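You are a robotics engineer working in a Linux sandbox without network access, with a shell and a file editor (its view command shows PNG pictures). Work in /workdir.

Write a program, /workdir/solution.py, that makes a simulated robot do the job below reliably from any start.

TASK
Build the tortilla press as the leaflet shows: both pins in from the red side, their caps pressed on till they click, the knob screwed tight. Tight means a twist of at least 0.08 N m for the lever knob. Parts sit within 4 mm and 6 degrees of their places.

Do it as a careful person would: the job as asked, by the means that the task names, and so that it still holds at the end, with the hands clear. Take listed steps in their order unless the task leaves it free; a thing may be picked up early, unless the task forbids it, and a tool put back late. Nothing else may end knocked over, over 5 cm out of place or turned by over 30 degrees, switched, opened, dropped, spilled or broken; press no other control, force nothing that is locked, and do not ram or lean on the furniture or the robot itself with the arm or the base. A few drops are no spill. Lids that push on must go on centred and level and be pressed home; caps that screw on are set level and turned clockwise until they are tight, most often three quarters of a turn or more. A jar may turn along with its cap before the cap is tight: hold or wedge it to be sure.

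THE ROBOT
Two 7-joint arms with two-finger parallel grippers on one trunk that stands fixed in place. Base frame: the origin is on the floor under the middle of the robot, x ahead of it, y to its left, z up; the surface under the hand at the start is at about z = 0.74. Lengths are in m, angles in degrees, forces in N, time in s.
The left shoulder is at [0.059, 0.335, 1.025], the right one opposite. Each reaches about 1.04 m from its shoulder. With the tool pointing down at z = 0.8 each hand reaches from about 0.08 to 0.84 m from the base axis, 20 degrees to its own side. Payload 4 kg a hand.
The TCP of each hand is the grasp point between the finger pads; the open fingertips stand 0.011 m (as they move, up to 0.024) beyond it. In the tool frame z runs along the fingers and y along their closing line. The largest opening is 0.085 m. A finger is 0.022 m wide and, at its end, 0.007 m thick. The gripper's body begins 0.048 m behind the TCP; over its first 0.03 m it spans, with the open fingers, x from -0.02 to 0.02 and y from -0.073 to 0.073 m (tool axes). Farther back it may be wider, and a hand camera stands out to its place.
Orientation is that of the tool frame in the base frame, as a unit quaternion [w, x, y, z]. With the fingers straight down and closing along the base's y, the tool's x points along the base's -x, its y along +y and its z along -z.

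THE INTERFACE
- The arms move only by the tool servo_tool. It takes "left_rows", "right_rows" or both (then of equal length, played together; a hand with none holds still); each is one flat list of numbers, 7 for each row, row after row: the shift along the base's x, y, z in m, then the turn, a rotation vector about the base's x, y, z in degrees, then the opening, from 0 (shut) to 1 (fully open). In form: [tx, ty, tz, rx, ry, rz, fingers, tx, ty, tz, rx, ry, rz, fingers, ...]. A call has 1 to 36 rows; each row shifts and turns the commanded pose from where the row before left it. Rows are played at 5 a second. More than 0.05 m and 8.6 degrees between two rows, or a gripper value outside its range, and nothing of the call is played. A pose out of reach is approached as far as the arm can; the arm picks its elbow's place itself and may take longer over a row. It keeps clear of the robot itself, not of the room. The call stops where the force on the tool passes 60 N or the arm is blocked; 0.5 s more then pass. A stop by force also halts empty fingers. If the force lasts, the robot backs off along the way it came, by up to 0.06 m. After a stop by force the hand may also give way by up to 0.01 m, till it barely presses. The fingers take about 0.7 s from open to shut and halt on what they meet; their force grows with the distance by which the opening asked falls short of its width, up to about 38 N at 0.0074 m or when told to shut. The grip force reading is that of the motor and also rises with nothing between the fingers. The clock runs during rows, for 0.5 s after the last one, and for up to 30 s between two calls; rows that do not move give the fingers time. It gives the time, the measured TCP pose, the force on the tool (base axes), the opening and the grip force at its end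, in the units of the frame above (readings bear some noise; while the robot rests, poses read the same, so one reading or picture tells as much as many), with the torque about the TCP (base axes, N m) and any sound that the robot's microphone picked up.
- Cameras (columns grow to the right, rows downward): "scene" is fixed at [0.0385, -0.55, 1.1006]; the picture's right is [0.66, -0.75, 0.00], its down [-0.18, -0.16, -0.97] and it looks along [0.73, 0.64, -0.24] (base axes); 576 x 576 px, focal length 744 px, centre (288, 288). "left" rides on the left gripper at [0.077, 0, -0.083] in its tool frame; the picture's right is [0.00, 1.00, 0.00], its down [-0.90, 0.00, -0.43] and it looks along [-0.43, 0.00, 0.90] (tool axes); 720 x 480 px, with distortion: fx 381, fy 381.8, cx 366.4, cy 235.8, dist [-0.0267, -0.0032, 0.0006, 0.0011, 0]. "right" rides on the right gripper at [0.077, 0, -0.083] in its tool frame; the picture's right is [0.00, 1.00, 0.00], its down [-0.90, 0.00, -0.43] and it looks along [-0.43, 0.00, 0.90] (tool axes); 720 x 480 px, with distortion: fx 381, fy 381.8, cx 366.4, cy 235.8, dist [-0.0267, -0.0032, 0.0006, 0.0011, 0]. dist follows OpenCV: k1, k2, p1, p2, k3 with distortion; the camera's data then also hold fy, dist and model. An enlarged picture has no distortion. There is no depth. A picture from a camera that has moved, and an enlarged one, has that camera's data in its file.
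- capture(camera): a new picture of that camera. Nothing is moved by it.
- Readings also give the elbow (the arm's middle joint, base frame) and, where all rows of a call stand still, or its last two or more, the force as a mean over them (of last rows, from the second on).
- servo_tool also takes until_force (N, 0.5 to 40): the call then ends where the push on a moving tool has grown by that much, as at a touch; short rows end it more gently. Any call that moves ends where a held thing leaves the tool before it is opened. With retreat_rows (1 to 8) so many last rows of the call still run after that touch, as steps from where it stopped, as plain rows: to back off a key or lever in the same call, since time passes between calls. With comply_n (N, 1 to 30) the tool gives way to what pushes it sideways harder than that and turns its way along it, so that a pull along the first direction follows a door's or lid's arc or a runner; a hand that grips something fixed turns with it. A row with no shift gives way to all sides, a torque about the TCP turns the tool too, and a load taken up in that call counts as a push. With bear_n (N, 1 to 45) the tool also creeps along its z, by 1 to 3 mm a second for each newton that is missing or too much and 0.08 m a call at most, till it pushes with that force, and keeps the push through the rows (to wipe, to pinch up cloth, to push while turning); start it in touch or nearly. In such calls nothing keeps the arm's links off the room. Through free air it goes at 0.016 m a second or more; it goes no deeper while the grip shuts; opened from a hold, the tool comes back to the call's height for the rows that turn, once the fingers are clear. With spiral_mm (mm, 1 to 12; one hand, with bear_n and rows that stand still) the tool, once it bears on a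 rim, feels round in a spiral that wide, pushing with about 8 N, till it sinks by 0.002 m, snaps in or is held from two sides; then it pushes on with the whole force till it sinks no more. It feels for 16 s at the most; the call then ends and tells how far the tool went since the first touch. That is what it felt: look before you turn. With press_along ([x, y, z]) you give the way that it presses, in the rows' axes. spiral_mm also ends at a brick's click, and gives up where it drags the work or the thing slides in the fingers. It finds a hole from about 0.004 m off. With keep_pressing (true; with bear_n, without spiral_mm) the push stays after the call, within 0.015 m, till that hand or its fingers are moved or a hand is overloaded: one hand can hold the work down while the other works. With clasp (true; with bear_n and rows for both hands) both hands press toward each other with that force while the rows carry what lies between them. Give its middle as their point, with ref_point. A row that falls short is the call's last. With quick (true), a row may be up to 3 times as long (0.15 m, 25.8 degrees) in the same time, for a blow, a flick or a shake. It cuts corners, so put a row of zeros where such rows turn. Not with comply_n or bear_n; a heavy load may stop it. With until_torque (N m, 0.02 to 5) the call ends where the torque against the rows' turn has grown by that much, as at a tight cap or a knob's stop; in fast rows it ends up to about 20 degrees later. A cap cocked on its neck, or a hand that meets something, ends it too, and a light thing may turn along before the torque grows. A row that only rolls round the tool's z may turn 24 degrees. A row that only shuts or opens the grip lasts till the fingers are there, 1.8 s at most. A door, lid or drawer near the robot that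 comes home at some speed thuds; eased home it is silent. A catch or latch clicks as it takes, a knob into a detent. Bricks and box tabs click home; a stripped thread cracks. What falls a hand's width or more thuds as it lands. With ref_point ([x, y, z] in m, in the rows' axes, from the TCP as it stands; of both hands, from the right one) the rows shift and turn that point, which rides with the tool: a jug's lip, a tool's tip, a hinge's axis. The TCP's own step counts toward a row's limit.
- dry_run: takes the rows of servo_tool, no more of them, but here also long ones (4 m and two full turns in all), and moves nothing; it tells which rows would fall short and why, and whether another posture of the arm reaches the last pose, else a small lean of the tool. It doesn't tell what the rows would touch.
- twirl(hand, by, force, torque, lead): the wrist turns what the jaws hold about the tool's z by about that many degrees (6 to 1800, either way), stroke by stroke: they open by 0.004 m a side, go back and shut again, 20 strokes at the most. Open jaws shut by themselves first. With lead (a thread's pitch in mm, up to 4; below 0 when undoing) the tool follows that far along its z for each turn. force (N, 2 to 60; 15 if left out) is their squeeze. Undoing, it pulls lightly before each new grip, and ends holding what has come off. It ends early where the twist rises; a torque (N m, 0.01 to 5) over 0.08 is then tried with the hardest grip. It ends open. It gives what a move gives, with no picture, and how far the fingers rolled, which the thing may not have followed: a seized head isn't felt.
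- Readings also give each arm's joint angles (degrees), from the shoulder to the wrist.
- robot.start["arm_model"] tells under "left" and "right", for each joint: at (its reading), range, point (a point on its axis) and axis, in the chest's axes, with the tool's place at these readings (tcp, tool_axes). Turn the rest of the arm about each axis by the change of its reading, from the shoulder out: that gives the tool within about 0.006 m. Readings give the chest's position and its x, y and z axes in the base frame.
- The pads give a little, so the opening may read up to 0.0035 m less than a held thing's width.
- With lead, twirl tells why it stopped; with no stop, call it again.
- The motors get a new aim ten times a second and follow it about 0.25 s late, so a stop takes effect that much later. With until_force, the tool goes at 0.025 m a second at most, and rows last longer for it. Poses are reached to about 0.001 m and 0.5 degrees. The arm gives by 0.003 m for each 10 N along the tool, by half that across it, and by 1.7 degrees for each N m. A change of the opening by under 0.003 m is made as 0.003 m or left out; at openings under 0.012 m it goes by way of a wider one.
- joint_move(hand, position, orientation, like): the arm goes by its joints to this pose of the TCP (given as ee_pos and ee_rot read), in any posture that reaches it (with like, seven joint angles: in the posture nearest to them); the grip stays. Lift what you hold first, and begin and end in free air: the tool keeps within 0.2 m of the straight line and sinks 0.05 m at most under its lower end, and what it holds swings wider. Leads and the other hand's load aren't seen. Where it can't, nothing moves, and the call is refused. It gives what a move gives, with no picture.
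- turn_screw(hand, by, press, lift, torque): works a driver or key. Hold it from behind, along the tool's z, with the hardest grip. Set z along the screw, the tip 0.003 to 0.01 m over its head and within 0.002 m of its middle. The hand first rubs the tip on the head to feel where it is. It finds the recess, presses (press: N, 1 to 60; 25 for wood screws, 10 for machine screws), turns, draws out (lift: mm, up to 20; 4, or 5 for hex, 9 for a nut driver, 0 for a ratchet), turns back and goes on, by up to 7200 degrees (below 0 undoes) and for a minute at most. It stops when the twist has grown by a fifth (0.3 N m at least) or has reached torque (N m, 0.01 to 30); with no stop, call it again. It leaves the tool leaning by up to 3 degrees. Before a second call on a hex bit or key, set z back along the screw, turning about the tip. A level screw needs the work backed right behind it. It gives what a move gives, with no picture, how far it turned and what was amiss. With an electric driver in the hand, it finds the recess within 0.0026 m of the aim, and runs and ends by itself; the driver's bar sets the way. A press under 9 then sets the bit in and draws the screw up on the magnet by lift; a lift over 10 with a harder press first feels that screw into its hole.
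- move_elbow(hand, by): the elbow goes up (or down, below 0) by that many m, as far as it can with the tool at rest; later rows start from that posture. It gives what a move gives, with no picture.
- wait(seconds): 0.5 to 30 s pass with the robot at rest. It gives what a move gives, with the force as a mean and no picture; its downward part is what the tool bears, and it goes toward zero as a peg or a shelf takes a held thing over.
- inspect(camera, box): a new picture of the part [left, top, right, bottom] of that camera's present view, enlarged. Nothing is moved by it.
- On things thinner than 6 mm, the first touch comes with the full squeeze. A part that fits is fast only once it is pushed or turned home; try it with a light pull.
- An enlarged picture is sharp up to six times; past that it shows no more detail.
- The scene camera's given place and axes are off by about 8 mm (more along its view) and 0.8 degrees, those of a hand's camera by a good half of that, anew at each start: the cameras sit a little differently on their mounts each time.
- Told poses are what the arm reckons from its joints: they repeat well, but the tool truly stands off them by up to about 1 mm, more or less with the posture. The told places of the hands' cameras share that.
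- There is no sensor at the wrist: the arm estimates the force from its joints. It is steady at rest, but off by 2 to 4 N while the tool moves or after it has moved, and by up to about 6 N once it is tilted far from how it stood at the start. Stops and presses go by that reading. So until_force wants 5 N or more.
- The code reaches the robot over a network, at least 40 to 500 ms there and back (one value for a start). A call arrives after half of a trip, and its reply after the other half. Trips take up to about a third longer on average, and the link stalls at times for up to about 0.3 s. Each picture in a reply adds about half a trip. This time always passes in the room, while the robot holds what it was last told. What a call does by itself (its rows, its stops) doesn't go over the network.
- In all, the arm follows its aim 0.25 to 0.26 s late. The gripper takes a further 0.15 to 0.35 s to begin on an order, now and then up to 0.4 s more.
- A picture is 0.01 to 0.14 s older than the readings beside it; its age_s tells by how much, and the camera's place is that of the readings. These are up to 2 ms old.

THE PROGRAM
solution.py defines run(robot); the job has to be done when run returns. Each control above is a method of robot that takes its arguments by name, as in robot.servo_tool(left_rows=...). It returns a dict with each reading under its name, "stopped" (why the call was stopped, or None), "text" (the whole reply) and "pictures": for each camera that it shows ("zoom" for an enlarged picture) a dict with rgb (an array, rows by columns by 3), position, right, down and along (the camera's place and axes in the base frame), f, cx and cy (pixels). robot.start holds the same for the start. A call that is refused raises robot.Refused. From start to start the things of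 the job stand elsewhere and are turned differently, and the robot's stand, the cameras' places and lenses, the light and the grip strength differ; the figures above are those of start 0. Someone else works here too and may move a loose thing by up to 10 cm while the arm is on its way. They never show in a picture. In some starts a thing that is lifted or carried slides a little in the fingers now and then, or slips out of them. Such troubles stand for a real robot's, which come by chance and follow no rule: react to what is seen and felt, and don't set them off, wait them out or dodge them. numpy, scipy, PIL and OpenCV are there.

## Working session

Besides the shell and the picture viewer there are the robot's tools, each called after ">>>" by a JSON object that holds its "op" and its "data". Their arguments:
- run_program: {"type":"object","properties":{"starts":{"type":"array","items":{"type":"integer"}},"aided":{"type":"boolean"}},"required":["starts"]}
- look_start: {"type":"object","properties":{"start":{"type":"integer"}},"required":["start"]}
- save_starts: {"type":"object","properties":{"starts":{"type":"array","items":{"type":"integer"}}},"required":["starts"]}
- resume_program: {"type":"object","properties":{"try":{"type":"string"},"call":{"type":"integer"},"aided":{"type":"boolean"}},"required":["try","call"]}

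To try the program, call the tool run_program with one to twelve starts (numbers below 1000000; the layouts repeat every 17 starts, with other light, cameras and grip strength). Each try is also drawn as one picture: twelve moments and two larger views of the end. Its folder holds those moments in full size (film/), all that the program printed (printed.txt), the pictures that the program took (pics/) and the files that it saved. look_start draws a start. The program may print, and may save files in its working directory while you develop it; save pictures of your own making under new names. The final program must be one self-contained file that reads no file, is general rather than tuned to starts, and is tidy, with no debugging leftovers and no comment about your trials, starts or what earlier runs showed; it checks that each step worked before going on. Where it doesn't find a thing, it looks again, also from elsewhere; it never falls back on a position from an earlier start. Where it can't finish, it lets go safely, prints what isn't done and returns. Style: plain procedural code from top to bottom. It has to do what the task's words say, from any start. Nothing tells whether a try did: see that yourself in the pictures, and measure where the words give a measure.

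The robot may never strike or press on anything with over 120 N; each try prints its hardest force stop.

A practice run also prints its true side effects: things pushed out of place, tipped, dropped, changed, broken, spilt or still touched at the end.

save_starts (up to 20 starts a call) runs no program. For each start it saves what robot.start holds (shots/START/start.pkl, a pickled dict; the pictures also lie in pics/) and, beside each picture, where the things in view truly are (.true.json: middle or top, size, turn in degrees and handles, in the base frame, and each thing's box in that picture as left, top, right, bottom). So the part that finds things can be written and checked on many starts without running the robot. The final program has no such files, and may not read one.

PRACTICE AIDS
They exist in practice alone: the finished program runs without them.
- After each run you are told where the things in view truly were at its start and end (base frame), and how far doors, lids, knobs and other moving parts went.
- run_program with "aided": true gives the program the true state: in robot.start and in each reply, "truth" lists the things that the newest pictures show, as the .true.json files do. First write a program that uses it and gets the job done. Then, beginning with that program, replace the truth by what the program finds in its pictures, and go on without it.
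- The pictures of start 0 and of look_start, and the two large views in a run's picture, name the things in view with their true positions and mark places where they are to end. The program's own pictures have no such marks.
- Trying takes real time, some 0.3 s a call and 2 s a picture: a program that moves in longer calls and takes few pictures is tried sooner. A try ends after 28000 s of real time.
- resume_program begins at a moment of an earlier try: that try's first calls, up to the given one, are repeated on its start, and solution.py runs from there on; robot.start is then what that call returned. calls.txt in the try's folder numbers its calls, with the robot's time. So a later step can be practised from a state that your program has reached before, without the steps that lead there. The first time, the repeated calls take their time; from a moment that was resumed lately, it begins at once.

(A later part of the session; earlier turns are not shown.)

```bash
cd /workdir && cat src/4_finding.py
```

```text
# ---------------------------------------------------------------- finding and measuring

SURE = 0.62                             # the agreement from which a part counts as seen
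FLAT = [5, 5, 0.4, 0.1, 0.1, 3]         # how far a part that stands on the board may be off
LOOSE = [6, 6, 6, 8, 8, 8]              # and one that has fallen


def leeway(name, normal, off_plane, tilt):
    """How far a part may be off that slides and turns freely only in the plane with this normal."""
    share = (normal @ where(name)[:3, :3]) ** 2
    return np.r_[3 + (off_plane - 3) * share, tilt + (4 - tilt) * share]


def held_leeway(name):
    return leeway(name, tool(parts[name][0])[:3, 1], 0.6, 0.6)


def corners_of(name, pose=None, margin=0):
    """The corners of a box round a part."""
    points = apply(where(name) if pose is None else pose, hull_of(name))
    return block(*zip(points.min(axis=0) - margin, points.max(axis=0) + margin))


def middle_of(name):
    return corners_of(name).mean(axis=0)


def levelled(name):
    """The pose of the base or the holder, set square on the board."""
    return shift(*where(name)[:2, 3], BOARD + (26 if name == 'base' else 0)) @ turn(z=heading(where(name)))


def turned(pose, angles):
    """A pose turned about the upright through its origin by each of these angles."""
    return [placed(turn(z=angle) @ pose, pose[:3, 3]) for angle in angles]


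def wake(robot):
    """Note the cameras, and turn both hands so that their cameras are on the far side."""
    heed(robot.start)
    for hand in HANDS:
        openings[hand] = 85
        shot = prepare(robot.start['pictures'][hand], hand)
        cameras[hand] = {key: shot[key] for key in ('hand', 'lens', 'size', 'jitter')}
        cameras[hand]['told'] = inv(tool(hand)) @ shot['told']
    play(robot, {hand: steps_along(hand, [shift(480, 300 * side, 1030) @ aim(0, -80 * side)])
                 for hand, side in SIDES.items()})


def overviews(robot):
    """Pairs of pictures of the whole table top, each pair from another place."""
    for x, y, tilt in ((680, 190, 25), (640, 250, 45), (740, 160, 25)):
        play(robot, {hand: steps_along(hand, [facing(hand, (x, 30 + y * side, BOARD), tilt, 0, 340)])
                     for hand, side in SIDES.items()}, rest=1)
        yield [look(robot, hand) for hand in HANDS]


def calibrate(robot, shots):
    """Measure how the cameras sit on the hands, from pictures of the base from several sides."""
    base, shots = levelled('base'), list(shots)
    for hand in HANDS:
        park(robot, other_hand(hand))
        for tilt, azimuth in ((70, 0), (74, 70), (45, 90)):
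            travel(robot, hand, facing(hand, base[:3, 3], tilt, -SIDES[hand] * azimuth, 300))
            shots.append(look(robot, hand))
    poses = [shift(z=z) @ pose for pose in turned(base, (-2, -1, 0, 1, 2)) for z in (-9, -4.5, 0, 4.5, 9)]
    spread, good = [6, 6, 6, 0.7, 0.7, 1.5], []
    for shot in shots:
        settle([shot], 'base', search([shot], 'base', poses, 30, 3), spread)
        if settle([shot], 'base', [where('base')], spread) > 0.72:
            shot['jitter'] = inv(camera(shot)) @ base @ inv(where('base')) @ camera(shot)
            good.append(shot)
    put('base', base)
    if any(sum(shot['hand'] == hand for shot in good) < 3 for hand in HANDS):
        raise Trouble('the base is not seen well enough to check the cameras')
    fit(good, {'base': [8, 8, 0.2, 0.05, 0.05, 2]}, calibrate=True)
    if any(norm(shot['jitter'][:3, 3]) > 1.6 for shot in good):
        raise Trouble('the pictures of the base do not agree')


def survey(robot):
    """Find the base, check the cameras on it, and find the rest of the kit round it."""
    parts.clear()
    mounts.update({hand: np.eye(4) for hand in HANDS})
    put('base', shift(700, 0, BOARD + 26))
    poses = tiled(turned(where('base'), range(-21, 22, 3)), 120, 240)
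    for shots in overviews(robot):
        candidates = search(shots, 'base', poses, 60, 5)
        if any(settle([shot], 'base', candidates, [5, 5, 5, 0.3, 0.3, 3]) > SURE for shot in shots):
            break
    else:
        raise Trouble('the base is not found')
    put('board', levelled('base') @ shift(z=-26))
    calibrate(robot, shots)
    put('board', levelled('base') @ shift(z=-26))
    fresh = overviews(robot)
    for name in ('holder', 'plate', 'lever', 'knob'):
        put(name, where('board'))
        parts.update({seated: ('holder', seat) for seated, seat in SEATS.items() if name == 'holder'})
        poses = tiled(turned(where('board'), (0,) if name == 'knob' else (-6, -3, 0, 3, 6)), 120, 360)
        while settle(shots, name, search(shots, name, poses, 60, 4, keep=8), FLAT) < SURE:
            shots = next(fresh, None)
            if shots is None:
                raise Trouble(f'the {name} is not found')


def root_of(name):
    """The base or the holder, where a part rides on one of them."""
    return next((root for root in ('base', 'holder') if name in family(root)), None)


def track(shots, root, far=False):
    """Measure where the base or the holder stands now, searching far if asked; whether it is seen."""
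    before, last = dict(parts), levelled(root)
    for name in mounted:
        if name not in ('plate', 'lever'):
            put(name, place_of(name), carrier_of(name))
    searches = [(0.88, turned(last, range(-2, 3)), 9, 1.5), (0.75, turned(last, range(-12, 13, 2)), 40, 3)]
    if far:
        searches.append((SURE, tiled(turned(last, range(-30, 31, 3)), 120, 120), 60, 5))
    score = settle(shots, root, [last], FLAT)
    for enough, poses, reach, step in searches:
        if score < enough:
            score = settle(shots, root, [levelled(root)] + search(shots, root, poses, reach, step, keep=4), FLAT, favour=0)
    if score < SURE:
        parts.update(before)
    return score >= SURE


def still_there(shots, name, place=None):
    """Measure a resting part afresh, near where it was or in the place that it should have; whether it is there."""
    before, root = dict(parts), root_of(name)
    if root and place is None:
        track(shots, root)
    candidates = [where(name)] + search(shots, name, turned(where(name), (-4, 0, 4)), 10, 1.5, keep=2)
    if place is None:
        score = settle(shots, name, candidates, leeway(name, UP, 0.8, 0.3), favour=0.08)
    else:
        score = settle(shots, name, [place] + candidates, leeway(name, UP, 1.5, 1.5), favour=0.08)
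    if score < SURE:
        parts.update(before)
    return score >= SURE


def look_round(robot, point, box=None):
    """Pictures of a place from above and from two sides, enlarged round the box if one is given."""
    near, shots = HANDS[int(point[1] < 0)], []
    for hand, tilt, azimuth in ((near, 30, 0), (near, 60, 70), (other_hand(near), 66, 50), (near, 66, 0), (near, 48, 30)):
        pose = facing(hand, point, tilt, -SIDES[hand] * azimuth, 300)
        if len(shots) < 3 and stretch(hand, pose) < 715 and gap(hand_bodies(hand, pose, 85), standing()) > 15:
            park(robot, other_hand(hand))
            openings[hand] = 85
            travel(robot, hand, pose)
            shots.append(look(robot, hand, box))
    return shots


def vacant(name, poses, ignoring=()):
    """Those of a part's poses that nothing else takes up."""
    things = standing(but=dict.fromkeys((name, *ignoring)))
    return [pose for pose in poses if gap(bodies([(pose, SHAPES[kind(name)])]), things) > -6]


def nests(name):
    """The poses in which a part is held by others: its place, and the free seats of the holder that fit it."""
    seats = [where('holder') @ seat for other, seat in SEATS.items() if kind(other) == kind(name)]
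    return [place_of(name)] + vacant(name, seats, ignoring=['holder'])


def hunt(shots, name, point, reach, lean):
    """The likeliest poses within reach of a point for a part that lies, stands or leans by about so much."""
    dice = np.random.default_rng(0)
    step = np.clip(np.degrees(12 / np.ptp(hull_of(name), axis=0).max()), 3, 15)
    poses = [centred(name, turn(*dice.normal(0, lean, 2)) @ turn(z=yaw) @ rest, point)
             for rest in RESTS[kind(name)] for yaw in np.arange(0, 360, step)]
    poses = tiled(poses, reach - 60, reach - 60) if reach > 60 else poses
    candidates = search(shots, name, poses, min(reach, 60), 4 if reach > 20 else 2, keep=10, heights=relief(name))
    for spread in (1.5 * step, 0.7 * step):
        poses = [centred(name, turn(*dice.normal(0, spread, 3)) @ pose, apply(pose, centre_of(name)))
                 for pose in candidates for _ in range(15)]
        candidates = vacant(name, search(shots, name, candidates + poses, 9, 3, axes=np.eye(3), keep=8))
    return candidates


def righted(name):
    """The pose of a part, turned by as little as it takes into one of its ways of resting."""
    pose, point = where(name), apply(where(name), centre_of(name))
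    ups = [(pose @ spin @ inv(rest))[:3, 2] for rest in RESTS[kind(name)] for spin in spins(name)]
    up = max(ups, key=lambda up: up[2])
    return centred(name, turn(*np.degrees(np.cross(up, UP))) @ pose, point)


def confirm(robot, name):
    """Look closely from three sides at a part that is roughly found, and settle how it lies; whether it is there."""
    point = apply(where(name), centre_of(name))
    shots = look_round(robot, point, corners_of(name, margin=25))
    score = settle(shots, name, [where(name), centred(name, where(name) @ turn(x=180), point)], LOOSE, favour=0)
    for lean, enough in ((0, 0.9), (20, 0.75)):
        if score < enough:
            score = settle(shots, name, [where(name)] + hunt(shots, name, point, 18, lean), LOOSE, favour=0)
    leaning = where(name)
    move_to(name, righted(name))
    if settle(shots, name, [where(name)], leeway(name, UP, 2, 0.3)) < score - 0.04:
        move_to(name, leaning)
    return score > 0.68


def find_again(robot, name):
    """Look for a part that has fallen or been moved: where it was, round about, and all over the table."""
    root, ruled_out = root_of(name), []
    likely = 0.5 if SHAPES[kind(name)]['profiles'] else SURE
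    for point in [middle_of(name)] + [apply(where('board'), (-30, y, 0)) for y in (0, 260, -260)]:
        point = np.r_[point[:2], BOARD + 20]
        shots = look_round(robot, point)
        for carrier in ('base', 'holder'):
            track(shots, carrier, far=carrier == root)
        put(name, where(name))
        last = where(name)
        for reach, lean in [(0, 0), *product((60, 180), (0, 12, 25))]:
            poses = hunt(shots, name, point, reach, lean) if reach else [last] + nests(name)
            poses = [pose for pose in poses if all(apart(name, pose, other) > 25 for other in ruled_out)]
            if poses and settle(shots, name, poses, LOOSE) > likely:
                ruled_out.append(where(name))
                if confirm(robot, name):
                    return
            put(name, last)
    raise Trouble(f'the {name} is not found again')


def measure_held(shots, name):
    """Measure how a part sits in the fingers, where it can only slide and turn between the pads."""
    hand, seat = parts[name]
    pose = tool(hand)
    pads = pose @ shift(z=12)
    poses = [pads @ turn(y=angle) @ inv(pads) @ where(name) for angle in range(-24, 25, 4)]
    candidates = [where(name)] + search(shots, name, poses, 18, 1.5, axes=pose[:3, [0, 2]].T, keep=3)
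    if settle(shots, name, candidates, held_leeway(name)) > SURE:
        return True
    parts[name] = (hand, seat)
    return False
```

```bash
cd /workdir && cat src/2_vision.py
```

```text
# ---------------------------------------------------------------- seeing

def prepare(picture, hand):
    """A picture made ready for matching: undistorted, as gradients and paint, with its camera."""
    rgb = np.asarray(picture['rgb'])
    lens = np.array([[picture['f'], 0, picture['cx'] - 0.5],
                     [0, picture.get('fy', picture['f']), picture['cy'] - 0.5], [0, 0, 1]])
    enlarged = picture.get('dist') is None
    if not enlarged:
        maps = cv2.initUndistortRectifyMap(lens, np.array(picture['dist'], float), None, lens,
                                           rgb.shape[1::-1], cv2.CV_32FC1)
        rgb = cv2.remap(rgb, *maps, cv2.INTER_CUBIC, borderMode=cv2.BORDER_REPLICATE)
    smooth = cv2.GaussianBlur(rgb.astype(np.float32), (0, 0), 1.2 if enlarged else 0.8)
    red, green, blue = cv2.split(np.log(smooth + 0.15 * np.median(smooth) + 3))
    light, warmth, yellowness = (red + green + blue) / 3, red - green, green - blue
    channels = cv2.merge([light, 1.5 * warmth, 0.8 * yellowness])
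    surround = cv2.morphologyEx(light, cv2.MORPH_CLOSE, np.ones((61, 61) if enlarged else (35, 35), np.uint8))
    paint = np.dstack([(warmth - 0.5 * yellowness - 0.35) / 0.2, (-0.05 - warmth) / 0.2,
                       (yellowness - abs(warmth) - 0.33) / 0.2, (surround - light - 0.2) / 0.25])
    told = shift(*np.array(picture['position']) * 1000)
    told[:3, :3] = Rotation.from_matrix(np.array([picture[k] for k in ('right', 'down', 'along')]).T).as_matrix()
    dx, dy = (cv2.Sobel(channels, cv2.CV_32F, i, 1 - i, scale=1 / 8) for i in (1, 0))
    return {'hand': hand, 'told': told, 'lens': lens, 'slopes': (dx, dy), 'paint': np.clip(paint, 0, 1),
            'size': rgb.shape[1::-1], 'grain': 0.008 + 1.2 * float(np.median(norm(dx[::4, ::4], axis=2))),
            'hands': {h: (tool(h), hand_shape(round(width(h)))) for h in HANDS}, 'jitter': np.eye(4), 'maps': {}}


def camera(shot):
    return shot['told'] @ mounts[shot['hand']] @ shot['jitter']


def project(shot, points):
    """Pixels and depths of points."""
    local = apply(inv(camera(shot)), points)
    depth = np.maximum(local[..., 2], 1e-3)
    return local[..., :2] / depth[..., None] * shot['lens'].diagonal()[:2] + shot['lens'][:2, 2], depth


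def inside(shot, pixels, margin=4):
    return np.all((pixels > margin) & (pixels < np.array(shot['size']) - 1 - margin), axis=-1)


def solids_of(pose, form, grow):
    """The planes of a shape's solids in the room, pushed outwards by grow."""
    back = inv(pose)
    return [planes @ back - (0, 0, 0, grow) for planes in form['planes']]


def screens(shot, poses):
    """All that may hide something in this picture: these parts and both hands."""
    solids = [solid for name, pose in poses.items() for solid in solids_of(pose, SHAPES[kind(name)], -0.35)]
    for hand, (pose, form) in shot['hands'].items():
        own = solids_of(pose, form, 0.8)
        solids += own[:-1] if hand == shot['hand'] else own
    return solids


def hidden(points, eye, solids):
    planes = np.vstack(solids)
    starts = np.cumsum([0] + [len(solid) for solid in solids[:-1]])
    at_point = points @ planes[:, :3].T + planes[:, 3]
    change = planes[:, :3] @ eye + planes[:, 3] - at_point
    crossing = -at_point / np.where(change == 0, 1e-9, change)
    enter = np.maximum.reduceat(np.where(change < 0, crossing, 0), starts, axis=1)
    leave = np.minimum.reduceat(np.where(change >= 0, crossing, 1), starts, axis=1)
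    return (np.minimum(leave, 1) > np.maximum(enter, 0)).any(axis=1)


def outline(profile, eye):
    """The outline of a turned piece, seen from a point of its own frame."""
    rows, fronts = [], []
    around = ring((0, 0, 0), 1, count=28)
    distance, bearing = np.hypot(eye[0], eye[1]), np.arctan2(eye[1], eye[0])
    for (z0, r0), (z1, r1) in zip(profile, profile[1:]):
        level = r0 + (r1 - r0) / (z1 - z0) * (eye[2] - z0)
        fronts.append(around[:, :2] @ eye[:2] > level)
        if abs(level) < distance and z1 - z0 > 4:
            for angle in bearing + np.arccos(level / distance) * np.array([-1, 1]):
                c, s = np.cos(angle), np.sin(angle)
                rows.append(line((r0 * c, r0 * s, z0), (r1 * c, r1 * s, z1)))
    for (z, radius), below, above in zip(profile[1:], fronts, fronts[1:]):
        rows.append(ring((0, 0, z), radius, count=28)[below != above])
    return np.vstack(rows + [np.zeros((0, 6))])


def samples(shot, name, pose, solids):
    """What shows of a part: edge points, their directions, spots of paint and their colours."""
    form, eye = SHAPES[kind(name)], camera(shot)[:3, 3]
    edges = np.vstack([form['edges']] + [outline(profile, apply(inv(pose), eye)) for profile in form['profiles']])
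    points, spots = apply(pose, edges[:, :3]), apply(pose, form['spots'])
    shows = ~hidden(np.vstack([points, spots]), eye, solids)
    on_edge, on_spot = shows[:len(points)], shows[len(points):]
    return points[on_edge], edges[on_edge, 3:] @ pose[:3, :3].T, spots[on_spot], form['colours'][on_spot]


def normals(shot, points, directions):
    along = project(shot, points + 0.1 * directions)[0] - project(shot, points)[0]
    along /= norm(along, axis=1, keepdims=True) + 1e-12
    return np.c_[-along[:, 1], along[:, 0]]


def edges_near(shot, pixels, across, reach):
    """The three strongest edges within reach of each pixel, across its line: offsets and strengths."""
    steps = np.linspace(-1, 1, 41) * reach[:, None]
    along = np.c_[across[:, 1], -across[:, 0]]
    slope = 0
    for aside in (-2, -1, 0, 1, 2):
        at = (pixels[:, None] + steps[..., None] * across[:, None] + aside * along[:, None]).astype(np.float32)
        for i in (0, 1):
            slope = slope + cv2.remap(shot['slopes'][i], at, None, cv2.INTER_LINEAR) * across[:, i, None, None] / 5
    strength = norm(slope, axis=2) / shot['grain']
    before, middle, after = strength[:, :-2], strength[:, 1:-1], strength[:, 2:]
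    peaks = np.where((middle > before) & (middle >= after) & (middle > 1), middle, 0)
    peaks[peaks < 0.3 * peaks.max(axis=1, keepdims=True)] = 0
    offsets = steps[:, 1:-1] + (after - before) / (2 * (2 * middle - before - after) + 1e-9) * reach[:, None] / 20
    best = np.argsort(-peaks, axis=1)[:, :3]
    return np.take_along_axis(offsets, best, 1), np.take_along_axis(peaks, best, 1)


def agreement(shots, names):
    """The share of these parts' edges, and of the first one's paint, that the pictures bear out."""
    edge_hits, paint_hits = [np.zeros(0)], [np.zeros(0)]
    for shot in shots:
        solids = screens(shot, {name: where(name) for name in parts})
        for name in names:
            points, directions, spots, colours = samples(shot, name, where(name), solids)
            pixels, depth = project(shot, points)
            seen = inside(shot, pixels)
            if seen.any():
                near = 0.7 + 0.45 * shot['lens'][0, 0] / depth[seen]
                offsets, strengths = edges_near(shot, pixels[seen], normals(shot, points, directions)[seen], near + 1.5)
                edge_hits.append(((abs(offsets) < near[:, None]) & (strengths > 0)).any(axis=1))
            pixels = project(shot, spots)[0]
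            seen = inside(shot, pixels) & (colours != DARK) & (name == names[0])
            column, row = pixels[seen].round().astype(int).T
            paint_hits.append(shot['paint'][row, column, colours[seen]])
    edge_hits, paint_hits = np.concatenate(edge_hits), np.concatenate(paint_hits)
    if len(edge_hits) < 12:
        return 0.0
    share = (edge_hits.sum() + 4) / (len(edge_hits) + 8)
    return float(share * min(1, 2 * (paint_hits.sum() + 1.5) / (len(paint_hits) + 1.5)))


def effect(frame, points, pull):
    """How a small shift and turn of a frame moves riding points along pull."""
    force = pull @ frame[:3, :3]
    return np.c_[force, np.radians(np.cross(apply(inv(frame), points), force))]


def twist(values):
    return shift(*values[:3]) @ turn(*values[3:])


def fit(shots, free, reaches=(2.5, 1.5, 1.0, 0.7), calibrate=False):
    """Move the free parts until their edges lie on those in the pictures.

    free maps a part to how far it may be off: three shifts and three turns in its own axes.  The
    first picture's camera stands where it is told; the others may be off by the arms' error.
    """
    spreads = {('part', name): spread for name, spread in free.items()}
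    for i, shot in enumerate(shots):
        if calibrate:
            spreads['mount', shot['hand']] = [5, 5, 5, 0.6, 0.6, 0.6]
        if calibrate or i > 0:
            spreads['shot', i] = np.array([0.6, 0.6, 0.6, 0.1, 0.1, 0.1]) * (1 if calibrate else 2)
    keys = list(spreads)
    stiffness = 1 / np.concatenate([spreads[key] for key in keys]).astype(float) ** 2
    moved = np.concatenate([difference(np.eye(4), shots[which]['jitter']) if what == 'shot' else np.zeros(6)
                            for what, which in keys])
    names = sorted({member for name in free for member in family(name)})
    for reach in reaches:
        rows, offsets, strengths, scales = [], [], [], []
        for i, shot in enumerate(shots):
            solids, eye = screens(shot, {name: where(name) for name in parts}), camera(shot)
            for name in names:
                points, directions = samples(shot, name, where(name), solids)[:2]
                seen = inside(shot, project(shot, points)[0])
                if not seen.any():
                    continue
                points, across = points[seen], normals(shot, points[seen], directions[seen])
                pixels, depth = project(shot, points)
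                per_mm = shot['lens'][0, 0] / depth
                offset, strength = edges_near(shot, pixels, across, reach * per_mm + 1.5)
                slant = -(across * (pixels - shot['lens'][:2, 2])).sum(axis=1) / shot['lens'][0, 0]
                pull = np.c_[across, slant] @ eye[:3, :3].T
                row = np.zeros((len(points), len(moved)))
                for k, (what, which) in enumerate(keys):
                    if what == 'part' and name in family(which):
                        row[:, 6 * k:6 * k + 6] = effect(where(which), points, pull)
                    elif (what, which) in (('shot', i), ('mount', shot['hand'])):
                        row[:, 6 * k:6 * k + 6] = -effect(eye, points, pull)
                rows.append(row)
                offsets.append(offset / per_mm[:, None])
                strengths.append(strength)
                scales.append(0.15 + 0.4 / per_mm)
        if not rows:
            return
        rows, offsets, strengths, scales = map(np.concatenate, (rows, offsets, strengths, scales))
        step = np.zeros(len(moved))
        for softness in np.linspace(0.7, 0.2, 8) * reach:
            miss = (offsets - (rows @ step)[:, None]) / np.maximum(softness, scales)[:, None]
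            weights = np.minimum(strengths / 3, 1) / (1 + miss ** 2) ** 2
            choice = weights.argmax(axis=1)[:, None]
            weight = np.take_along_axis(weights, choice, 1)[:, 0] / (2 * scales) ** 2
            wanted = np.take_along_axis(offsets, choice, 1)[:, 0]
            step = np.linalg.solve(rows.T @ (rows * weight[:, None]) + np.diag(stiffness),
                                   rows.T @ (weight * wanted) - stiffness * moved)
        moved += step
        for (what, which), values in zip(keys, step.reshape(-1, 6)):
            if what == 'part':
                move_to(which, where(which) @ twist(values))
            elif what == 'shot':
                shots[which]['jitter'] = shots[which]['jitter'] @ twist(values)
            else:
                mounts[which] = mounts[which] @ twist(values)


def edge_maps(shot, blur):
    """For eight directions, how strong an edge lies within blur pixels, against the clutter round it."""
    if blur not in shot['maps']:
        dx, dy = shot['slopes']
        whole = np.sqrt((dx ** 2 + dy ** 2).sum(axis=2))
        maps = []
        for angle in np.arange(8) * np.pi / 8:
            c, s = np.float32([np.cos(angle), np.sin(angle)])
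            slope = norm(dx * c + dy * s, axis=2)
            beside = np.maximum(*(np.roll(slope, (round(k * s), round(k * c)), (0, 1)) for k in (-2, 2)))
            edge = np.clip(slope / shot['grain'] - 0.8, 0, 1.5) / 1.5 * (slope > 0.92 * whole) * (slope > 1.1 * beside)
            edge = cv2.GaussianBlur(cv2.dilate(edge, np.ones((blur, blur), np.uint8)), (0, 0), blur / 3)
            maps.append(edge - 0.5 * cv2.blur(edge, (25, 25)))
        shot['maps'][blur] = np.dstack(maps)
    return shot['maps'][blur]


def open_view(shot):
    """Which pixels the hands leave free."""
    mask = np.zeros(shot['size'][::-1], np.uint8)
    mask[3:-3, 3:-3] = 1
    for pose, form in shot['hands'].values():
        for corners in form['corners']:
            pixels, depth = project(shot, apply(pose, corners))
            if depth.min() > 10:
                cv2.fillConvexPoly(mask, cv2.convexHull(pixels.astype(np.int32)), 0)
    return mask


def sweep(shot, table, mask, points, layers, slides):
    """For each slide of the points, the sum of a table's values under them and how many of them show."""
    matrix = shot['lens'] @ inv(camera(shot))[:3]
    at, by = np.float32(points @ matrix[:, :3].T + matrix[:, 3]), np.float32(slides @ matrix[:, :3].T)
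    depth = np.maximum(by[:, 2:] + at[:, 2], 1)
    column, row = (np.clip((by[:, i, None] + at[:, i]) / depth + 0.5, 0, shot['size'][i] - 1).astype(np.int32) for i in (0, 1))
    seen = mask[row, column]
    return (table[row, column, layers] * seen).sum(axis=1), seen.sum(axis=1)


def relief(without):
    """The height of all that stands on the table, in cells of 2 mm with every rim drawn in a little."""
    heights = np.zeros((700, 700), np.float32)
    for name in parts:
        if name != without and parts[name][0] not in HANDS:
            for corners in SHAPES[kind(name)]['corners']:
                points = apply(where(name), corners)
                cells = cv2.convexHull(((points[:, :2] + (0, 700)) / 2).astype(np.int32))
                heights = np.maximum(heights, cv2.fillConvexPoly(np.zeros_like(heights), cells, points[:, 2].max()))
    return cv2.erode(np.maximum(heights, BOARD - 8), np.ones((5, 5), np.uint8))


def landed(name, pose, slides, heights):
    """The slides of a part, each raised or lowered until the part touches the relief."""
    hull = hull_of(name)
    points = apply(pose, np.vstack([hull, SHAPES[kind(name)]['edges'][::4, :3]]))
    column, row = np.clip((points[:, None, :2] + slides[:, :2] + (0, 700)) / 2, 0, 699).astype(int).T
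    return np.c_[slides[:, :2], (heights[row, column] - points[:, 2]).max(axis=1)]


def search(shots, name, poses, reach, step, axes=((1, 0, 0), (0, 1, 0)), keep=6, heights=None):
    """Slide a part from each of these poses along the axes or over a relief; the poses that match best."""
    ticks = np.arange(-np.ceil(reach / step), np.ceil(reach / step) + 1) * step
    slides = np.stack(np.meshgrid(*[ticks] * len(axes)), -1).reshape(-1, len(axes)) @ np.array(axes, float)
    relative = {member: inv(where(name)) @ where(member) for member in family(name)}
    near = reach < 20
    others = {other: where(other) for other in parts if other not in relative and near}
    masks = [open_view({**shot, 'hands': {}} if near else shot) for shot in shots]
    covers = [screens(shot if near else {**shot, 'hands': {}}, others) for shot in shots]
    found = []
    for pose in poses:
        if heights is not None:
            slides = landed(name, pose, slides, heights)
        members = {member: pose @ offset for member, offset in relative.items()}
        sums, counts = np.zeros((2, len(slides))), np.zeros((2, len(slides)))
        for shot, mask, cover in zip(shots, masks, covers):
            solids = cover + screens({**shot, 'hands': {}}, members)
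            pieces = [samples(shot, member, members[member], solids) for member in members]
            points, directions, spots, colours = (np.concatenate(piece) for piece in zip(*pieces))
            across = normals(shot, points, directions)
            bins = np.round(np.arctan2(across[:, 1], across[:, 0]) / np.pi * 8).astype(int) % 8
            blur = int(np.clip(step * shot['lens'][0, 0] / project(shot, pose[:3, 3])[1] / 2, 1, 5)) * 2 + 1
            for k, (table, at, layers) in enumerate(((edge_maps(shot, blur), points, bins), (shot['paint'], spots, colours))):
                total, seen = sweep(shot, table, mask, at, layers, slides)
                sums[k] += total
                counts[k] += seen + 0.3 * (len(at) - seen)
        scores = sums[0] / (counts[0] + 10) + 0.5 * sums[1] / (counts[1] + 10)
        found += [(scores[i], shift(*slides[i]) @ pose) for i in np.argsort(-scores)[:12]]
    best = []
    for _, pose in sorted(found, key=lambda entry: -entry[0]):
        if len(best) == keep:
            break
        if all(apart(name, pose, other) > 2.5 * step for other in best):
            best.append(pose)
    return best


def tiled(poses, reach_x, reach_y):
    """Copies of the poses, 120 apart, that a search with a reach of 60 joins up."""
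    xs, ys = (np.arange(-round(reach / 120), round(reach / 120) + 1) * 120 for reach in (reach_x, reach_y))
    return [shift(x, y) @ pose for pose in poses for x in xs for y in ys]


def apart(name, pose, other):
    """How far a part's ends lie apart between two poses, leaving out turns that do not show."""
    corners = hull_of(name)
    if SHAPES[kind(name)]['profiles']:
        corners, turns = np.array([(0, 0, corners[:, 2].min()), (0, 0, corners[:, 2].max())]), [turn()]
    else:
        turns = spins(name)
    return min(norm(apply(pose @ spin, corners) - apply(other, corners), axis=1).max() for spin in turns)


def with_riders(name, spread):
    """A part's leeway together with the play of all that rides on it."""
    return {name: spread, **{rider: PLAY[kind(rider)] for rider in family(name)[1:]}}


def settle(shots, name, poses, spread, favour=0.03):
    """Fit a part from each of these poses and leave it at the best, favouring the first; its agreement."""
    before, results = dict(parts), []
    for pose in poses:
        parts.update(before)
        move_to(name, pose)
        for shot in shots:
            shot['jitter'] = np.eye(4)
        fit(shots, with_riders(name, spread))
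        results.append((agreement(shots, family(name)), dict(parts), [shot['jitter'] for shot in shots]))
    score, best, jitters = max(results, key=lambda result: result[0] + favour * (result is results[0]))
    parts.update(best)
    for shot, jitter in zip(shots, jitters):
        shot['jitter'] = jitter
    return score
```

```bash
cd /workdir && cat dev.py && cat ev.sh && cat devlib.py && cat v.py && cat ed.py && cat build.sh
```

```text
# ======== development wrapper
import pickle as _pk, time as _tm
_logf = open('dev.txt', 'w')
def dlog(*a): print(*a, file=_logf, flush=True)
class Rec:
    def __init__(s, robot):
        s.r = robot; s.start = robot.start; s.Refused = robot.Refused; s.f = open('log.pkl', 'wb'); s.n = 0
        s.dump('start', {}, robot.start)
    def dump(s, m, kw, rep):
        r = dict(rep); r['pictures'] = {k: {**p, 'rgb': cv2.imencode('.jpg', p['rgb'], [1, 97, cv2.IMWRITE_JPEG_SAMPLING_FACTOR, cv2.IMWRITE_JPEG_SAMPLING_FACTOR_444])[1]} for k, p in rep.get('pictures', {}).items()}
        _pk.dump((m, kw, r, dict(parts), dict(mounts), dict(openings), s.n, dict(cameras)), s.f); s.f.flush()
    def __getattr__(s, m):
        def call(**kw):
            hand = next((h for h in HANDS if load(h) and h + '_rows' in kw), None)
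            if m == 'servo_tool' and hand and s.left_to_go is not None and len(kw) == 1:
                rows = np.reshape(kw[hand + '_rows'], (-1, 7)); gone = np.cumsum(norm(rows[:, :3], axis=1)) * 1000
                if gone[-1] < s.left_to_go: s.left_to_go -= gone[-1]
                else:
                    k = int(np.argmax(gone >= s.left_to_go)); s.left_to_go = None
                    if load(hand) == 'lever' and 'ROLL' in globals():
                        sg = s.dice.choice([-1, 1]); s.r.servo_tool(**{hand + '_rows': [0, 0, .005, 0, 7.5 * sg, 0, 0] * 9})
                        rows = np.array([[0, 0, 0, 0, 0, 0, 1.]] * 4); k = 0; s.r.servo_tool(**{hand + '_rows': rows.ravel().tolist()}); s.r.servo_tool(**{hand + '_rows': [0, 0, .01, 0, -7.5 * sg, 0, 1] * 9})
                    rows[k:, 6] = (width(hand) + 8) / 85; rows = np.vstack([rows[:k + 3], [[0] * 6 + [rows[-1, 6]]] * 2])[:36]
                    dlog('  INJECTED DROP'); s.r.servo_tool(**{hand + '_rows': rows.ravel().tolist()})
                    kw = {hand + '_rows': [0.0] * 7}
            try: rep = getattr(s.r, m)(**kw)
            except s.Refused as e: dlog('  REFUSED', m, str(e)[:200]); raise
            s.n += 1; s.dump(m, kw, rep)
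            ex = [l for l in rep['text'].split('\n') if not l.startswith(('left_', 'right_', 'clock', 'chest', 'left joints', 'right joints'))]
            if m in ('servo_tool', 'twirl', 'joint_move'):
                hs = [h for h in HANDS if h + '_rows' in kw or kw.get('hand') == h]
                dlog(f'  [{s.n}] {rep["clock"]:.0f}s', *[f'{h[0]} {np.round(np.array(rep[h+"_ee_pos"])*1000,1).tolist()} F{rep[h+"_contact_force"]} w{rep[h+"_grip_width"]*1000:.1f}' + (f' q{np.round(rep[h+"_joint angles"]).astype(int).tolist()}' if m == 'joint_move' or len(kw.get(h + '_rows', ())) > 70 else '') for h in hs], *[e[:150] for e in ex if not e.startswith(('truth','true'))])
            else: dlog(f'  [{s.n}] {m} {kw.get("camera","")}')
            return rep
        return call
def pp(T): return np.round(T[:3,3],1).tolist()+np.round(turn_of(T),1).tolist()
def _wrap(fn, show):
    f = globals()[fn]
    def g(*a, **k):
        r = f(*a, **k); show(r, *a, **k); return r
    globals()[fn] = g
def _rel(n):
    p, T = parts[n]
    if p in HANDS: return 'inhand', pp(_seat.get(n, np.eye(4)) @ T)
    if p in ('base', 'lever'): return 'off', pp(inv(PLACES[n]) @ T)
    return 'at', pp(where(n))
_seat = {}
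def _plan(r, n):
    _seat[n] = r['end']
    dlog('    plan', n, r['hand'], r['size'], 'pick', pp(where(n) @ r['start'])[:3], 'z', np.round((where(n) @ r['start'])[:3, 2], 2), 'to', 'PLACE' if r['stopover'] is None else pp(r['stopover']),
         'z', np.round(((place_of(n) if r['stopover'] is None else r['stopover']) @ r['end'])[:3, 2], 2))
_wrap('plan', _plan)
_wrap('settle', lambda r, shots, n, *a, **k: dlog('    settle', n, round(r, 2), *_rel(n)))
_wrap('feel', lambda r, *a, **k: dlog('    feel left', round(r, 1)))
_wrap('hunt', lambda r, shots, n, p, reach, lean: dlog('    hunt', n, reach, lean, len(r), 'cpu', round(_tm.process_time())))
_wrap('confirm', lambda r, robot, n: dlog('    confirm', n, r, *_rel(n), 'zaxis', np.round(where(n)[:3, 2], 2)))
_wrap('is_done', lambda r, n, t: dlog('    is_done', n, r))
_wrap('measure', lambda r, robot, n, **k: dlog('    joint', n, *_rel(n), 'base', pp(where('base'))))
_print = print
def print(*a, **k):
    if 'file' in k: return _print(*a, **k)
    dlog('!!', *a)
    if 'Giving' in a[0]: _print(a[0][:110])
_find_again = find_again
def find_again(robot, name):
    try: _find_again(robot, name)
    except Trouble as t:
        if 'not found again' in str(t) and 'DROPS' in globals(): raise RuntimeError(str(t))
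        raise
_mount = mount
def mount(robot, name):
    dlog('== mount', name, 'after call', robot.n)
    robot.left_to_go = None
    if name in globals().get('DROPS', ()) and robot.dice.random() < DROPS[name]:
        robot.left_to_go = 26 + robot.dice.random() ** 2 * (norm(middle_of(name) - apply(place_of(name), centre_of(name))) + 60)
        if 'ROLL' in globals(): robot.left_to_go = 30 if name == 'lever' else 40 + robot.dice.random() * 180
    try: _mount(robot, name)
    except (Trouble, RuntimeError) as t:
        if 'ROLL' not in globals(): raise
        dlog('!! FAILED', name, t); free_hands(robot)
_run = run
def run(robot):
    robot = Rec(robot)
    robot.dice = np.random.default_rng(int(abs(robot.start['left_ee_pos'][0]) * 1e4 + robot.start['pictures']['left']['rgb'].sum() % 9973))
    robot.left_to_go = None
    try:
        if 'RESUME' in globals(): resumed(robot)
        else: _run(robot)
    except Exception:
        import traceback; dlog(traceback.format_exc()); _print(traceback.format_exc()[-90:])
    dlog('== end', robot.n, 'cpu', round(_tm.process_time()))
def restore(robot, d, n):
    L = []
    with open(f'/workdir/runs/{d}/log.pkl', 'rb') as f:
        while True:
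            try: L.append(_pk.load(f))
            except EOFError: break
    e = [e for e in L if e[6] == n + 1][0]
    parts.update(e[3]); mounts.update(e[4]); openings.update([e for e in L if e[6] == n][0][5]); cameras.update(e[7]); robot.n = n
    for x in L:
        if x[6] <= n: readings.update({k: v for k, v in x[2].items() if k != 'pictures'})
    heed(robot.wait(seconds=0.5))
for d in runs/$1*; do echo "--- $d"; grep -n "^!!\|INJECT\|Traceback\|== end\|confirm\|plan .*to \[" $d/dev.txt | cut -c1-${2:-170} | head -${3:-40}; done
import pickle,glob,time,json,sys
for _f in sorted(glob.glob('/workdir/src/[0-9]_*.py')): exec(compile(open(_f).read(),_f,'exec'))
from mont import mont
_prepare=prepare
def prepare(pic,hand):
    s=_prepare(pic,hand); s['rgb']=undist(pic); return s
def undist(p):
    if p.get('dist') is None: return p['rgb']
    K=np.array([[p['f'],0,p['cx']-.5],[0,p['fy'],p['cy']-.5],[0,0,1]]); return cv2.undistort(p['rgb'],K,np.array(p['dist'],float))
def rlog(run):
    d=glob.glob(f'/workdir/runs/{run}*')[0]; out=[]
    with open(d+'/log.pkl','rb') as f:
        while True:
            try: out.append(pickle.load(f))
            except EOFError: break
    R={}
    for e in out:
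        R.update({k:v for k,v in e[2].items() if k.startswith(('left_','right_','clock'))}); e[2].update(R)
    return out
def dec(p): return {**p,'rgb':cv2.imdecode(p['rgb'],1)}
def shot_of(e,cam=None):
    m,kw,r=e[:3]; readings.update({k:v for k,v in r.items() if k!='pictures'}); cam=cam or kw['camera']
    return prepare(dec(r['pictures']['zoom' if m=='inspect' else cam]),cam)
def state(e):
    parts.clear(); parts.update(e[3]); mounts.update(e[4]); openings.update(e[5]); cameras.update(e[7]); readings.update({k:v for k,v in e[2].items() if k!='pictures'})
def init_cams(L):
    for hand in HANDS:
        s=shot_of(L[0],hand); mounts[hand]=np.eye(4)
        cameras[hand]={'hand':hand,'lens':s['lens'],'size':s['size'],'jitter':np.eye(4),'told':inv(tool(hand))@s['told']}
def draw(s,names=None,hands=False):
    im=s['rgb']; im=np.clip(255*(im/np.percentile(im,99.5))**.8,0,255).astype(np.uint8)
    sol=screens(s,{n:where(n) for n in parts})
    for n in names or parts:
        P,D,sp,c=samples(s,n,where(n),sol)
        for u in project(s,P)[0]:
            if abs(u).max()<3000: cv2.circle(im,(int(round(u[0])),int(round(u[1]))),1,(0,0,255),-1)
    if hands:
        for h,(T,f) in s['hands'].items():
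            for c in f['corners']:
                u,z=project(s,apply(T,c))
                if z.min()>10: cv2.polylines(im,[cv2.convexHull(u.astype(np.int32))],True,(0,255,0),1)
    return im
def pp(T): return np.round(T[:3,3],1).tolist()+np.round(turn_of(T),1).tolist()
def nominal(x=710,y=70,a=0):
    parts.clear(); B=shift(x,y,774)@turn(z=a); put('base',B); put('holder',B@shift(-30,-250,-26))
    for n,T in SEATS.items(): parts[n]=('holder',T)
    put('plate',B@shift(15,240,-26)); put('lever',B@shift(-120,211.7,-26)); put('knob',B@shift(-130,-115,-26))
def crop(s,point,half=40,z=6,names=None):
    u=project(s,np.array(point,float))[0].astype(int); o=np.maximum(u-half,0)
    im=s['rgb'][o[1]:o[1]+2*half,o[0]:o[0]+2*half]
    if min(im.shape[:2])<5: return np.zeros((2*half*z,2*half*z,3),np.uint8)
    im=np.clip(255*(im/max(np.percentile(im,99.5),1))**.8,0,255).astype(np.uint8)
    im=cv2.resize(im,None,fx=z,fy=z,interpolation=cv2.INTER_CUBIC); sol=screens(s,{n:where(n) for n in parts})
    for n in names or parts:
        for q in (project(s,samples(s,n,where(n),sol)[0])[0]-o+.5)*z:
            if abs(q).max()<5000: cv2.circle(im,(int(q[0]),int(q[1])),2,(0,0,255),-1)
    return im
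"""v.py run n1 n2 ... : pictures at these calls with the model as it stood after being processed"""
from devlib import *
L=rlog(sys.argv[1]); by={e[6]:i for i,e in enumerate(L)}; ims=[]
for n in sys.argv[2:]:
    i=by[int(n)]; j=i+1
    while j<len(L)-1 and L[j][0] in('capture','inspect'): j+=1
    state(L[min(j,len(L)-1)]); s=shot_of(L[i]); ims.append(draw(s))
mont(ims,'pics/m0.png',cols=2,w=720,gain=False,labels=sys.argv[2:])
def sub(f,*pairs):
    f='/workdir/'+f; s=open(f).read()
    for a,b in pairs:
        assert a in s,(f,a)
        s=s.replace(a,b)
    open(f,'w').write(s)
def cut(f,a,b,new):
    f='/workdir/'+f; s=open(f).read(); i=s.index(a); j=s.index(b,i) if b else len(s); open(f,'w').write(s[:i]+new+s[j:])
cd /workdir; cat src/[0-9]_*.py > solution.py; for f in "$@"; do cat $f >> solution.py; done; python -m py_compile solution.py
```

```bash
cd /workdir && sed -n 985,1125p runs/023_start25/dev.txt | cut -c1-230
```

```text
!! Starting afresh, as the cap 2 cannot be gripped that way.
  [610] 1316s l [598.0, 66.9, 809.3] F[-0.1, 0.1, -0.7] w32.5
  [611] 1318s r [479.8, -69.7, 887.7] F[-3.1, -0.2, 2.0] w85.1
  [612] 1319s r [479.8, -69.8, 1000.2] F[-1.0, -1.8, 1.8] w85.1
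  [613] 1325s r [419.8, -500.1, 999.5] F[-0.1, 2.0, 2.7] w85.1 q[-50, 1, -10, 124, -33, 36, 63]
  [614] 1326s r [420.3, -500.2, 1000.0] F[-0.1, 1.1, 2.9] w85.1
  [615] 1328s l [598.5, 67.5, 957.4] F[-0.2, 1.3, -1.0] w85.1
  [616] 1330s l [508.9, 66.4, 957.1] F[1.1, 2.0, -0.1] w85.1 q[62, 21, 27, 108, 18, 30, -52]
  [617] 1332s l [509.3, 66.8, 956.9] F[1.1, 0.8, -0.1] w85.1
  [618] capture left
  [619] 1333s l [509.3, 66.8, 957.0] F[1.0, 0.8, 0.0] w85.1
  [620] 1342s l [537.6, 225.2, 956.5] F[-0.4, -3.6, 1.5] w85.1 q[-63, 63, -75, 110, 1, 28, 80]
  [621] 1344s l [537.9, 224.7, 889.2] F[0.1, -1.5, 1.0] w85.1
  [622] capture left
  [623] 1346s l [537.7, 224.3, 1000.8] F[-0.7, -2.9, -0.2] w85.1
  [624] 1350s l [419.8, 499.7, 1000.3] F[-0.6, -0.5, -0.9] w85.1 q[-53, 1, -14, 123, -32, 36, 63]
  [625] 1351s l [420.7, 500.0, 1000.2] F[-0.9, -0.6, 0.4] w85.1
  [626] 1352s r [420.3, -499.9, 1000.2] F[0.1, 0.4, 2.9] w85.1
  [627] 1357s r [480.9, -69.2, 1000.5] F[-1.1, 0.6, 3.1] w85.1 q[-30, 30, -53, 140, 26, -36, 13]
  [628] 1359s r [480.9, -69.7, 867.4] F[-2.0, -0.7, 1.7] w85.1
  [629] capture right
    settle base 0.85 at [712.1, 48.5, 774.0, 0.0, 0.0, 0.2]
    settle base 0.86 at [712.1, 48.4, 774.0, 0.0, 0.0, 0.3]
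    settle holder 0.81 at [683.1, -201.9, 747.9, -0.0, 0.0, 0.2]
    settle holder 0.81 at [683.1, -201.9, 747.9, -0.0, 0.0, 0.2]
    settle cap 2 0.6 at [585.0, 66.1, 757.9, -1.0, 94.6, 1.0]
  [630] 1364s r [480.7, -69.5, 1000.0] F[-1.6, -1.0, 1.0] w85.1
  [631] 1369s r [420.1, -499.5, 999.8] F[-0.4, 0.9, 1.7] w85.1 q[-55, 1, -15, 123, -32, 36, 62]
  [632] 1370s r [420.0, -499.8, 999.7] F[-0.8, 0.1, 2.0] w85.1
  [633] 1375s l [507.4, 66.5, 945.9] F[-0.4, 0.7, 0.2] w85.1 q[21, 24, -29, 108, 55, 41, -86]
  [634] inspect left
  [635] 1376s l [507.5, 66.6, 946.0] F[-0.5, 0.7, 0.3] w85.1
  [636] 1386s l [536.9, 225.2, 945.9] F[-1.5, -2.8, 1.8] w85.1 q[-63, 64, -74, 111, 1, 28, 82]
  [637] 1388s l [535.6, 225.1, 877.4] F[0.3, -2.2, 2.7] w85.1
  [638] inspect left
  [639] 1390s l [534.8, 225.3, 1000.7] F[-0.6, -1.6, 0.2] w85.1
  [640] 1394s l [420.1, 500.1, 1000.1] F[0.7, 0.7, -0.2] w85.1 q[-55, 2, -15, 123, -32, 36, 63]
  [641] 1395s l [420.2, 499.7, 1000.0] F[0.7, 0.7, -0.1] w85.1
  [642] 1396s r [420.0, -500.4, 1000.2] F[-0.6, 1.2, 0.7] w85.1
  [643] 1401s r [480.0, -69.3, 999.8] F[-0.8, 0.6, 2.6] w85.1 q[-31, 30, -54, 140, 25, -36, 15]
  [644] 1403s r [478.9, -69.9, 857.6] F[-0.7, -1.1, 2.2] w85.1
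  [645] inspect right
    settle cap 2 0.82 at [586.1, 67.0, 757.3, 0.4, 90.4, -0.4]
    hunt cap 2 18 0 8 cpu 137
    settle cap 2 0.83 at [586.1, 67.0, 757.1, 16.2, 89.2, 15.0]
    settle cap 2 0.84 at [586.1, 67.0, 757.0, 19.5, 88.6, 18.2]
    confirm cap 2 True at [586.1, 67.0, 757.0, 19.5, 88.6, 18.2] zaxis [ 1.   -0.01 -0.  ]
    is_done cap 2 False
    plan cap 2 left 20 pick [592.9, 66.9, 776.9] z [ 0.5  -0.01 -0.87] to PLACE z [ 0.5   0.   -0.87]
  [646] 1413s l [591.8, 66.4, 826.7] F[-0.1, 0.0, -0.6] w31.5 q[40, 40, 9, 103, 43, 16, -74]
  [647] inspect left
    settle cap 2 0.88 at [586.2, 66.4, 756.9, 0.5, 90.2, -0.5]
  [648] 1414s l [592.8, 66.2, 814.5] F[-0.4, -0.2, 1.0] w31.5
  [649] 1417s l [592.9, 66.3, 777.2] F[-0.7, 1.9, 1.3] w31.5
    feel left 0.4
  [650] capture left
    settle cap 2 0.56 at [586.2, 67.1, 756.8, 0.4, 90.2, -0.4]
  [651] 1420s l [592.9, 66.5, 826.9] F[-0.6, -0.9, -0.5] w31.5
  [652] inspect left
    settle cap 2 0.84 at [586.2, 66.6, 756.9, 0.5, 90.2, -0.5]
  [653] 1421s l [592.9, 66.0, 814.6] F[0.0, 0.3, 0.7] w31.5
  [654] 1424s l [593.1, 66.7, 777.2] F[0.0, -1.0, 1.0] w31.5
    feel left 0.4
  [655] capture left
    settle cap 2 0.66 at [586.1, 67.4, 756.8, 0.6, 90.1, -0.6]
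  [656] 1426s l [593.1, 66.5, 777.6] F[0.4, -1.0, 1.4] w19.2
  [657] 1428s l [592.8, 66.1, 802.4] F[0.0, 0.5, -0.4] w19.2
  [658] 1433s l [778.5, -49.8, 853.9] F[0.4, 1.2, -1.0] w19.2 q[31, 64, -8, 42, 30, 52, -48]
  [659] 1434s r [478.8, -70.6, 880.5] F[-0.4, 0.6, 2.0] w85.1
  [660] 1441s r [740.7, -195.7, 880.4] F[-1.7, 0.4, 2.0] w85.1 q[-36, 92, -78, 54, 7, 60, 93]
  [661] 1442s r [740.6, -195.5, 880.5] F[-1.7, 0.3, 1.9] w85.1
  [662] capture right
    settle base 0.12 at [711.9, 49.2, 774.0, -0.0, -0.0, 0.2]
    settle base 0.19 at [717.0, 37.9, 773.9, -0.0, -0.0, 2.4]
    settle base 0.51 at [725.0, 40.2, 774.1, -0.0, 0.0, 7.5]
  [663] 1446s r [715.8, -188.6, 880.6] F[-1.9, -0.5, 2.5] w85.1
  [664] capture right
    settle base 0.22 at [713.1, 47.4, 774.0, 0.0, 0.0, -0.9]
    settle base 0.3 at [719.1, 58.5, 774.1, 0.0, 0.0, 2.7]
    settle base 0.7 at [725.1, 40.4, 773.9, 0.0, -0.0, 7.4]
  [665] inspect left
  [666] inspect right
    settle base 0.7 at [725.1, 41.7, 774.1, -0.0, -0.0, 7.4]
    settle base 0.75 at [725.3, 43.1, 774.4, -0.1, 0.0, 7.4]
    settle cap 2 0.91 inhand [0.6, 0.3, -0.2, -0.1, -0.4, 0.0]
    joint cap 2 inhand [0.5, 0.4, -0.2, -0.2, -0.4, 0.0] base [725.3, 42.0, 774.7, -0.1, 0.0, 7.4]
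!! Starting afresh, as the cap 2 has slid too far in the fingers.
  [667] 1452s l [778.7, -49.7, 854.1] F[-0.1, 0.8, 0.0] w31.5
  [668] 1454s l [778.8, -49.8, 899.1] F[0.3, 0.2, -1.6] w31.5
  [669] 1455s r [716.1, -188.8, 910.8] F[-0.3, -0.7, 0.9] w85.1
  [670] 1461s l [421.4, 499.2, 999.6] F[-0.8, -1.0, 0.6] w31.5 q[-50, 1, -11, 123, -32, 36, 62]
  [671] 1462s r [716.3, -188.6, 954.4] F[-0.6, -1.1, 1.8] w85.1
  [672] 1470s r [696.8, -49.0, 953.5] F[-1.3, -0.8, 1.9] w85.1 q[38, 40, 14, 74, 8, 40, -34]
  [673] 1471s r [695.4, -49.4, 954.3] F[-1.2, -1.1, 1.7] w85.1
  [674] capture right
  [675] 1472s r [695.5, -49.5, 954.3] F[-1.3, -1.2, 1.7] w85.1
  [676] 1479s r [723.8, -205.8, 953.7] F[-0.1, 1.9, 1.5] w85.1 q[-40, 71, -70, 72, 7, 45, 75]
  [677] 1480s r [723.3, -205.5, 886.8] F[-0.7, -0.2, 2.2] w85.1
  [678] capture right
  [679] 1482s r [723.4, -205.4, 887.3] F[-0.8, -0.2, 2.2] w85.1
  [680] 1488s r [603.0, -49.5, 886.6] F[-3.1, -1.5, 0.3] w85.1 q[59, 47, 16, 120, -51, -47, 4]
  [681] 1490s r [603.1, -49.0, 868.9] F[-2.4, -1.5, 0.8] w85.1
  [682] capture right
    settle base 0.63 at [725.5, 40.6, 774.0, -0.1, 0.0, 7.6]
    settle base 0.65 at [725.5, 40.5, 774.1, -0.1, 0.0, 7.6]
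    settle base 0.65 at [725.5, 40.5, 774.1, -0.1, 0.0, 7.6]
    settle holder 0.93 at [683.2, -202.4, 748.0, -0.0, 0.0, 0.2]
    settle cap 2 0.86 at [771.3, -49.4, 833.0, -5.0, 91.1, 5.0]
  [683] 1498s r [603.3, -48.4, 1019.1] F[-1.4, -0.6, 3.2] w85.1
  [684] 1503s r [696.0, -48.1, 1018.5] F[-1.5, 0.6, 0.6] w85.1 q[38, 37, 14, 67, 6, 50, -31]
  [685] 1504s r [695.2, -47.7, 1018.6] F[-1.0, -0.1, 1.1] w85.1
  [686] inspect right
  [687] 1506s r [695.3, -47.7, 1018.5] F[-1.2, -0.1, 0.9] w85.1
  [688] 1512s r [723.4, -204.3, 1018.2] F[-0.1, 0.5, 1.3] w85.1 q[-40, 67, -74, 69, 8, 50, 70]
  [689] 1513s r [723.2, -204.3, 951.2] F[-0.4, 1.8, 1.5] w85.1
  [690] inspect right
  [691] 1515s r [723.2, -204.5, 1000.3] F[-1.3, 0.2, 0.5] w85.1
  [692] 1519s r [420.1, -499.8, 999.8] F[-0.1, 0.1, 2.2] w85.1 q[-52, 1, -12, 123, -33, 36, 63]
  [693] 1520s r [420.2, -499.9, 999.8] F[-0.1, 0.6, 2.0] w85.1
  [694] 1522s l [421.8, 498.8, 1000.0] F[-1.1, -0.1, -1.0] w85.1
  [695] 1527s l [664.2, 90.2, 1000.0] F[-0.5, -3.1, 1.2] w85.1 q[-35, 52, -63, 108, 36, -8, 18]
  [696] 1528s l [664.1, 89.5, 934.5] F[-0.3, -2.0, 0.9] w85.1
  [697] inspect left
    settle cap 2 0.01 at [772.4, -48.7, 833.9, -2.4, 91.6, 2.5]
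    hunt cap 2 18 0 7 cpu 153
    settle cap 2 0.02 at [787.2, -24.0, 791.0, -15.6, 57.6, -25.9]
    hunt cap 2 18 20 8 cpu 155
    settle cap 2 0.02 at [787.7, -23.7, 789.0, -15.2, 57.4, -26.1]
    settle cap 2 0.01 at [784.7, -24.0, 792.2, -18.1, 87.2, -19.8]
    confirm cap 2 False at [784.7, -24.0, 792.2, -18.1, 87.2, -19.8] zaxis [ 1.   -0.01  0.03]
    hunt cap 2 60 0 3 cpu 157
    settle cap 2 0.62 at [788.0, -48.6, 813.3, -23.5, -4.1, 133.4]
  [698] 1536s l [663.8, 90.1, 1000.7] F[-1.1, -3.3, 0.8] w85.1
  [699] 1541s l [419.7, 500.1, 999.8] F[0.0, -0.5, -2.0] w85.1 q[-53, 1, -13, 123, -32, 36, 63]
  [700] 1542s l [419.9, 499.7, 999.6] F[0.5, -0.4, -0.8] w85.1
  [701] 1547s r [700.9, -47.2, 1007.3] F[-0.1, -0.6, 1.7] w85.1 q[31, 38, 3, 67, 16, 50, -37]
  [702] inspect right
  [703] 1548s r [701.2, -46.6, 1007.7] F[-0.1, -0.8, 1.5] w85.1
  [704] 1555s r [728.2, -204.0, 1007.2] F[0.2, 0.6, 1.0] w85.1 q[-40, 68, -75, 68, 10, 50, 70]
  [705] 1556s r [727.6, -203.5, 939.8] F[0.3, 1.2, 2.6] w85.1
  [706] inspect right
```

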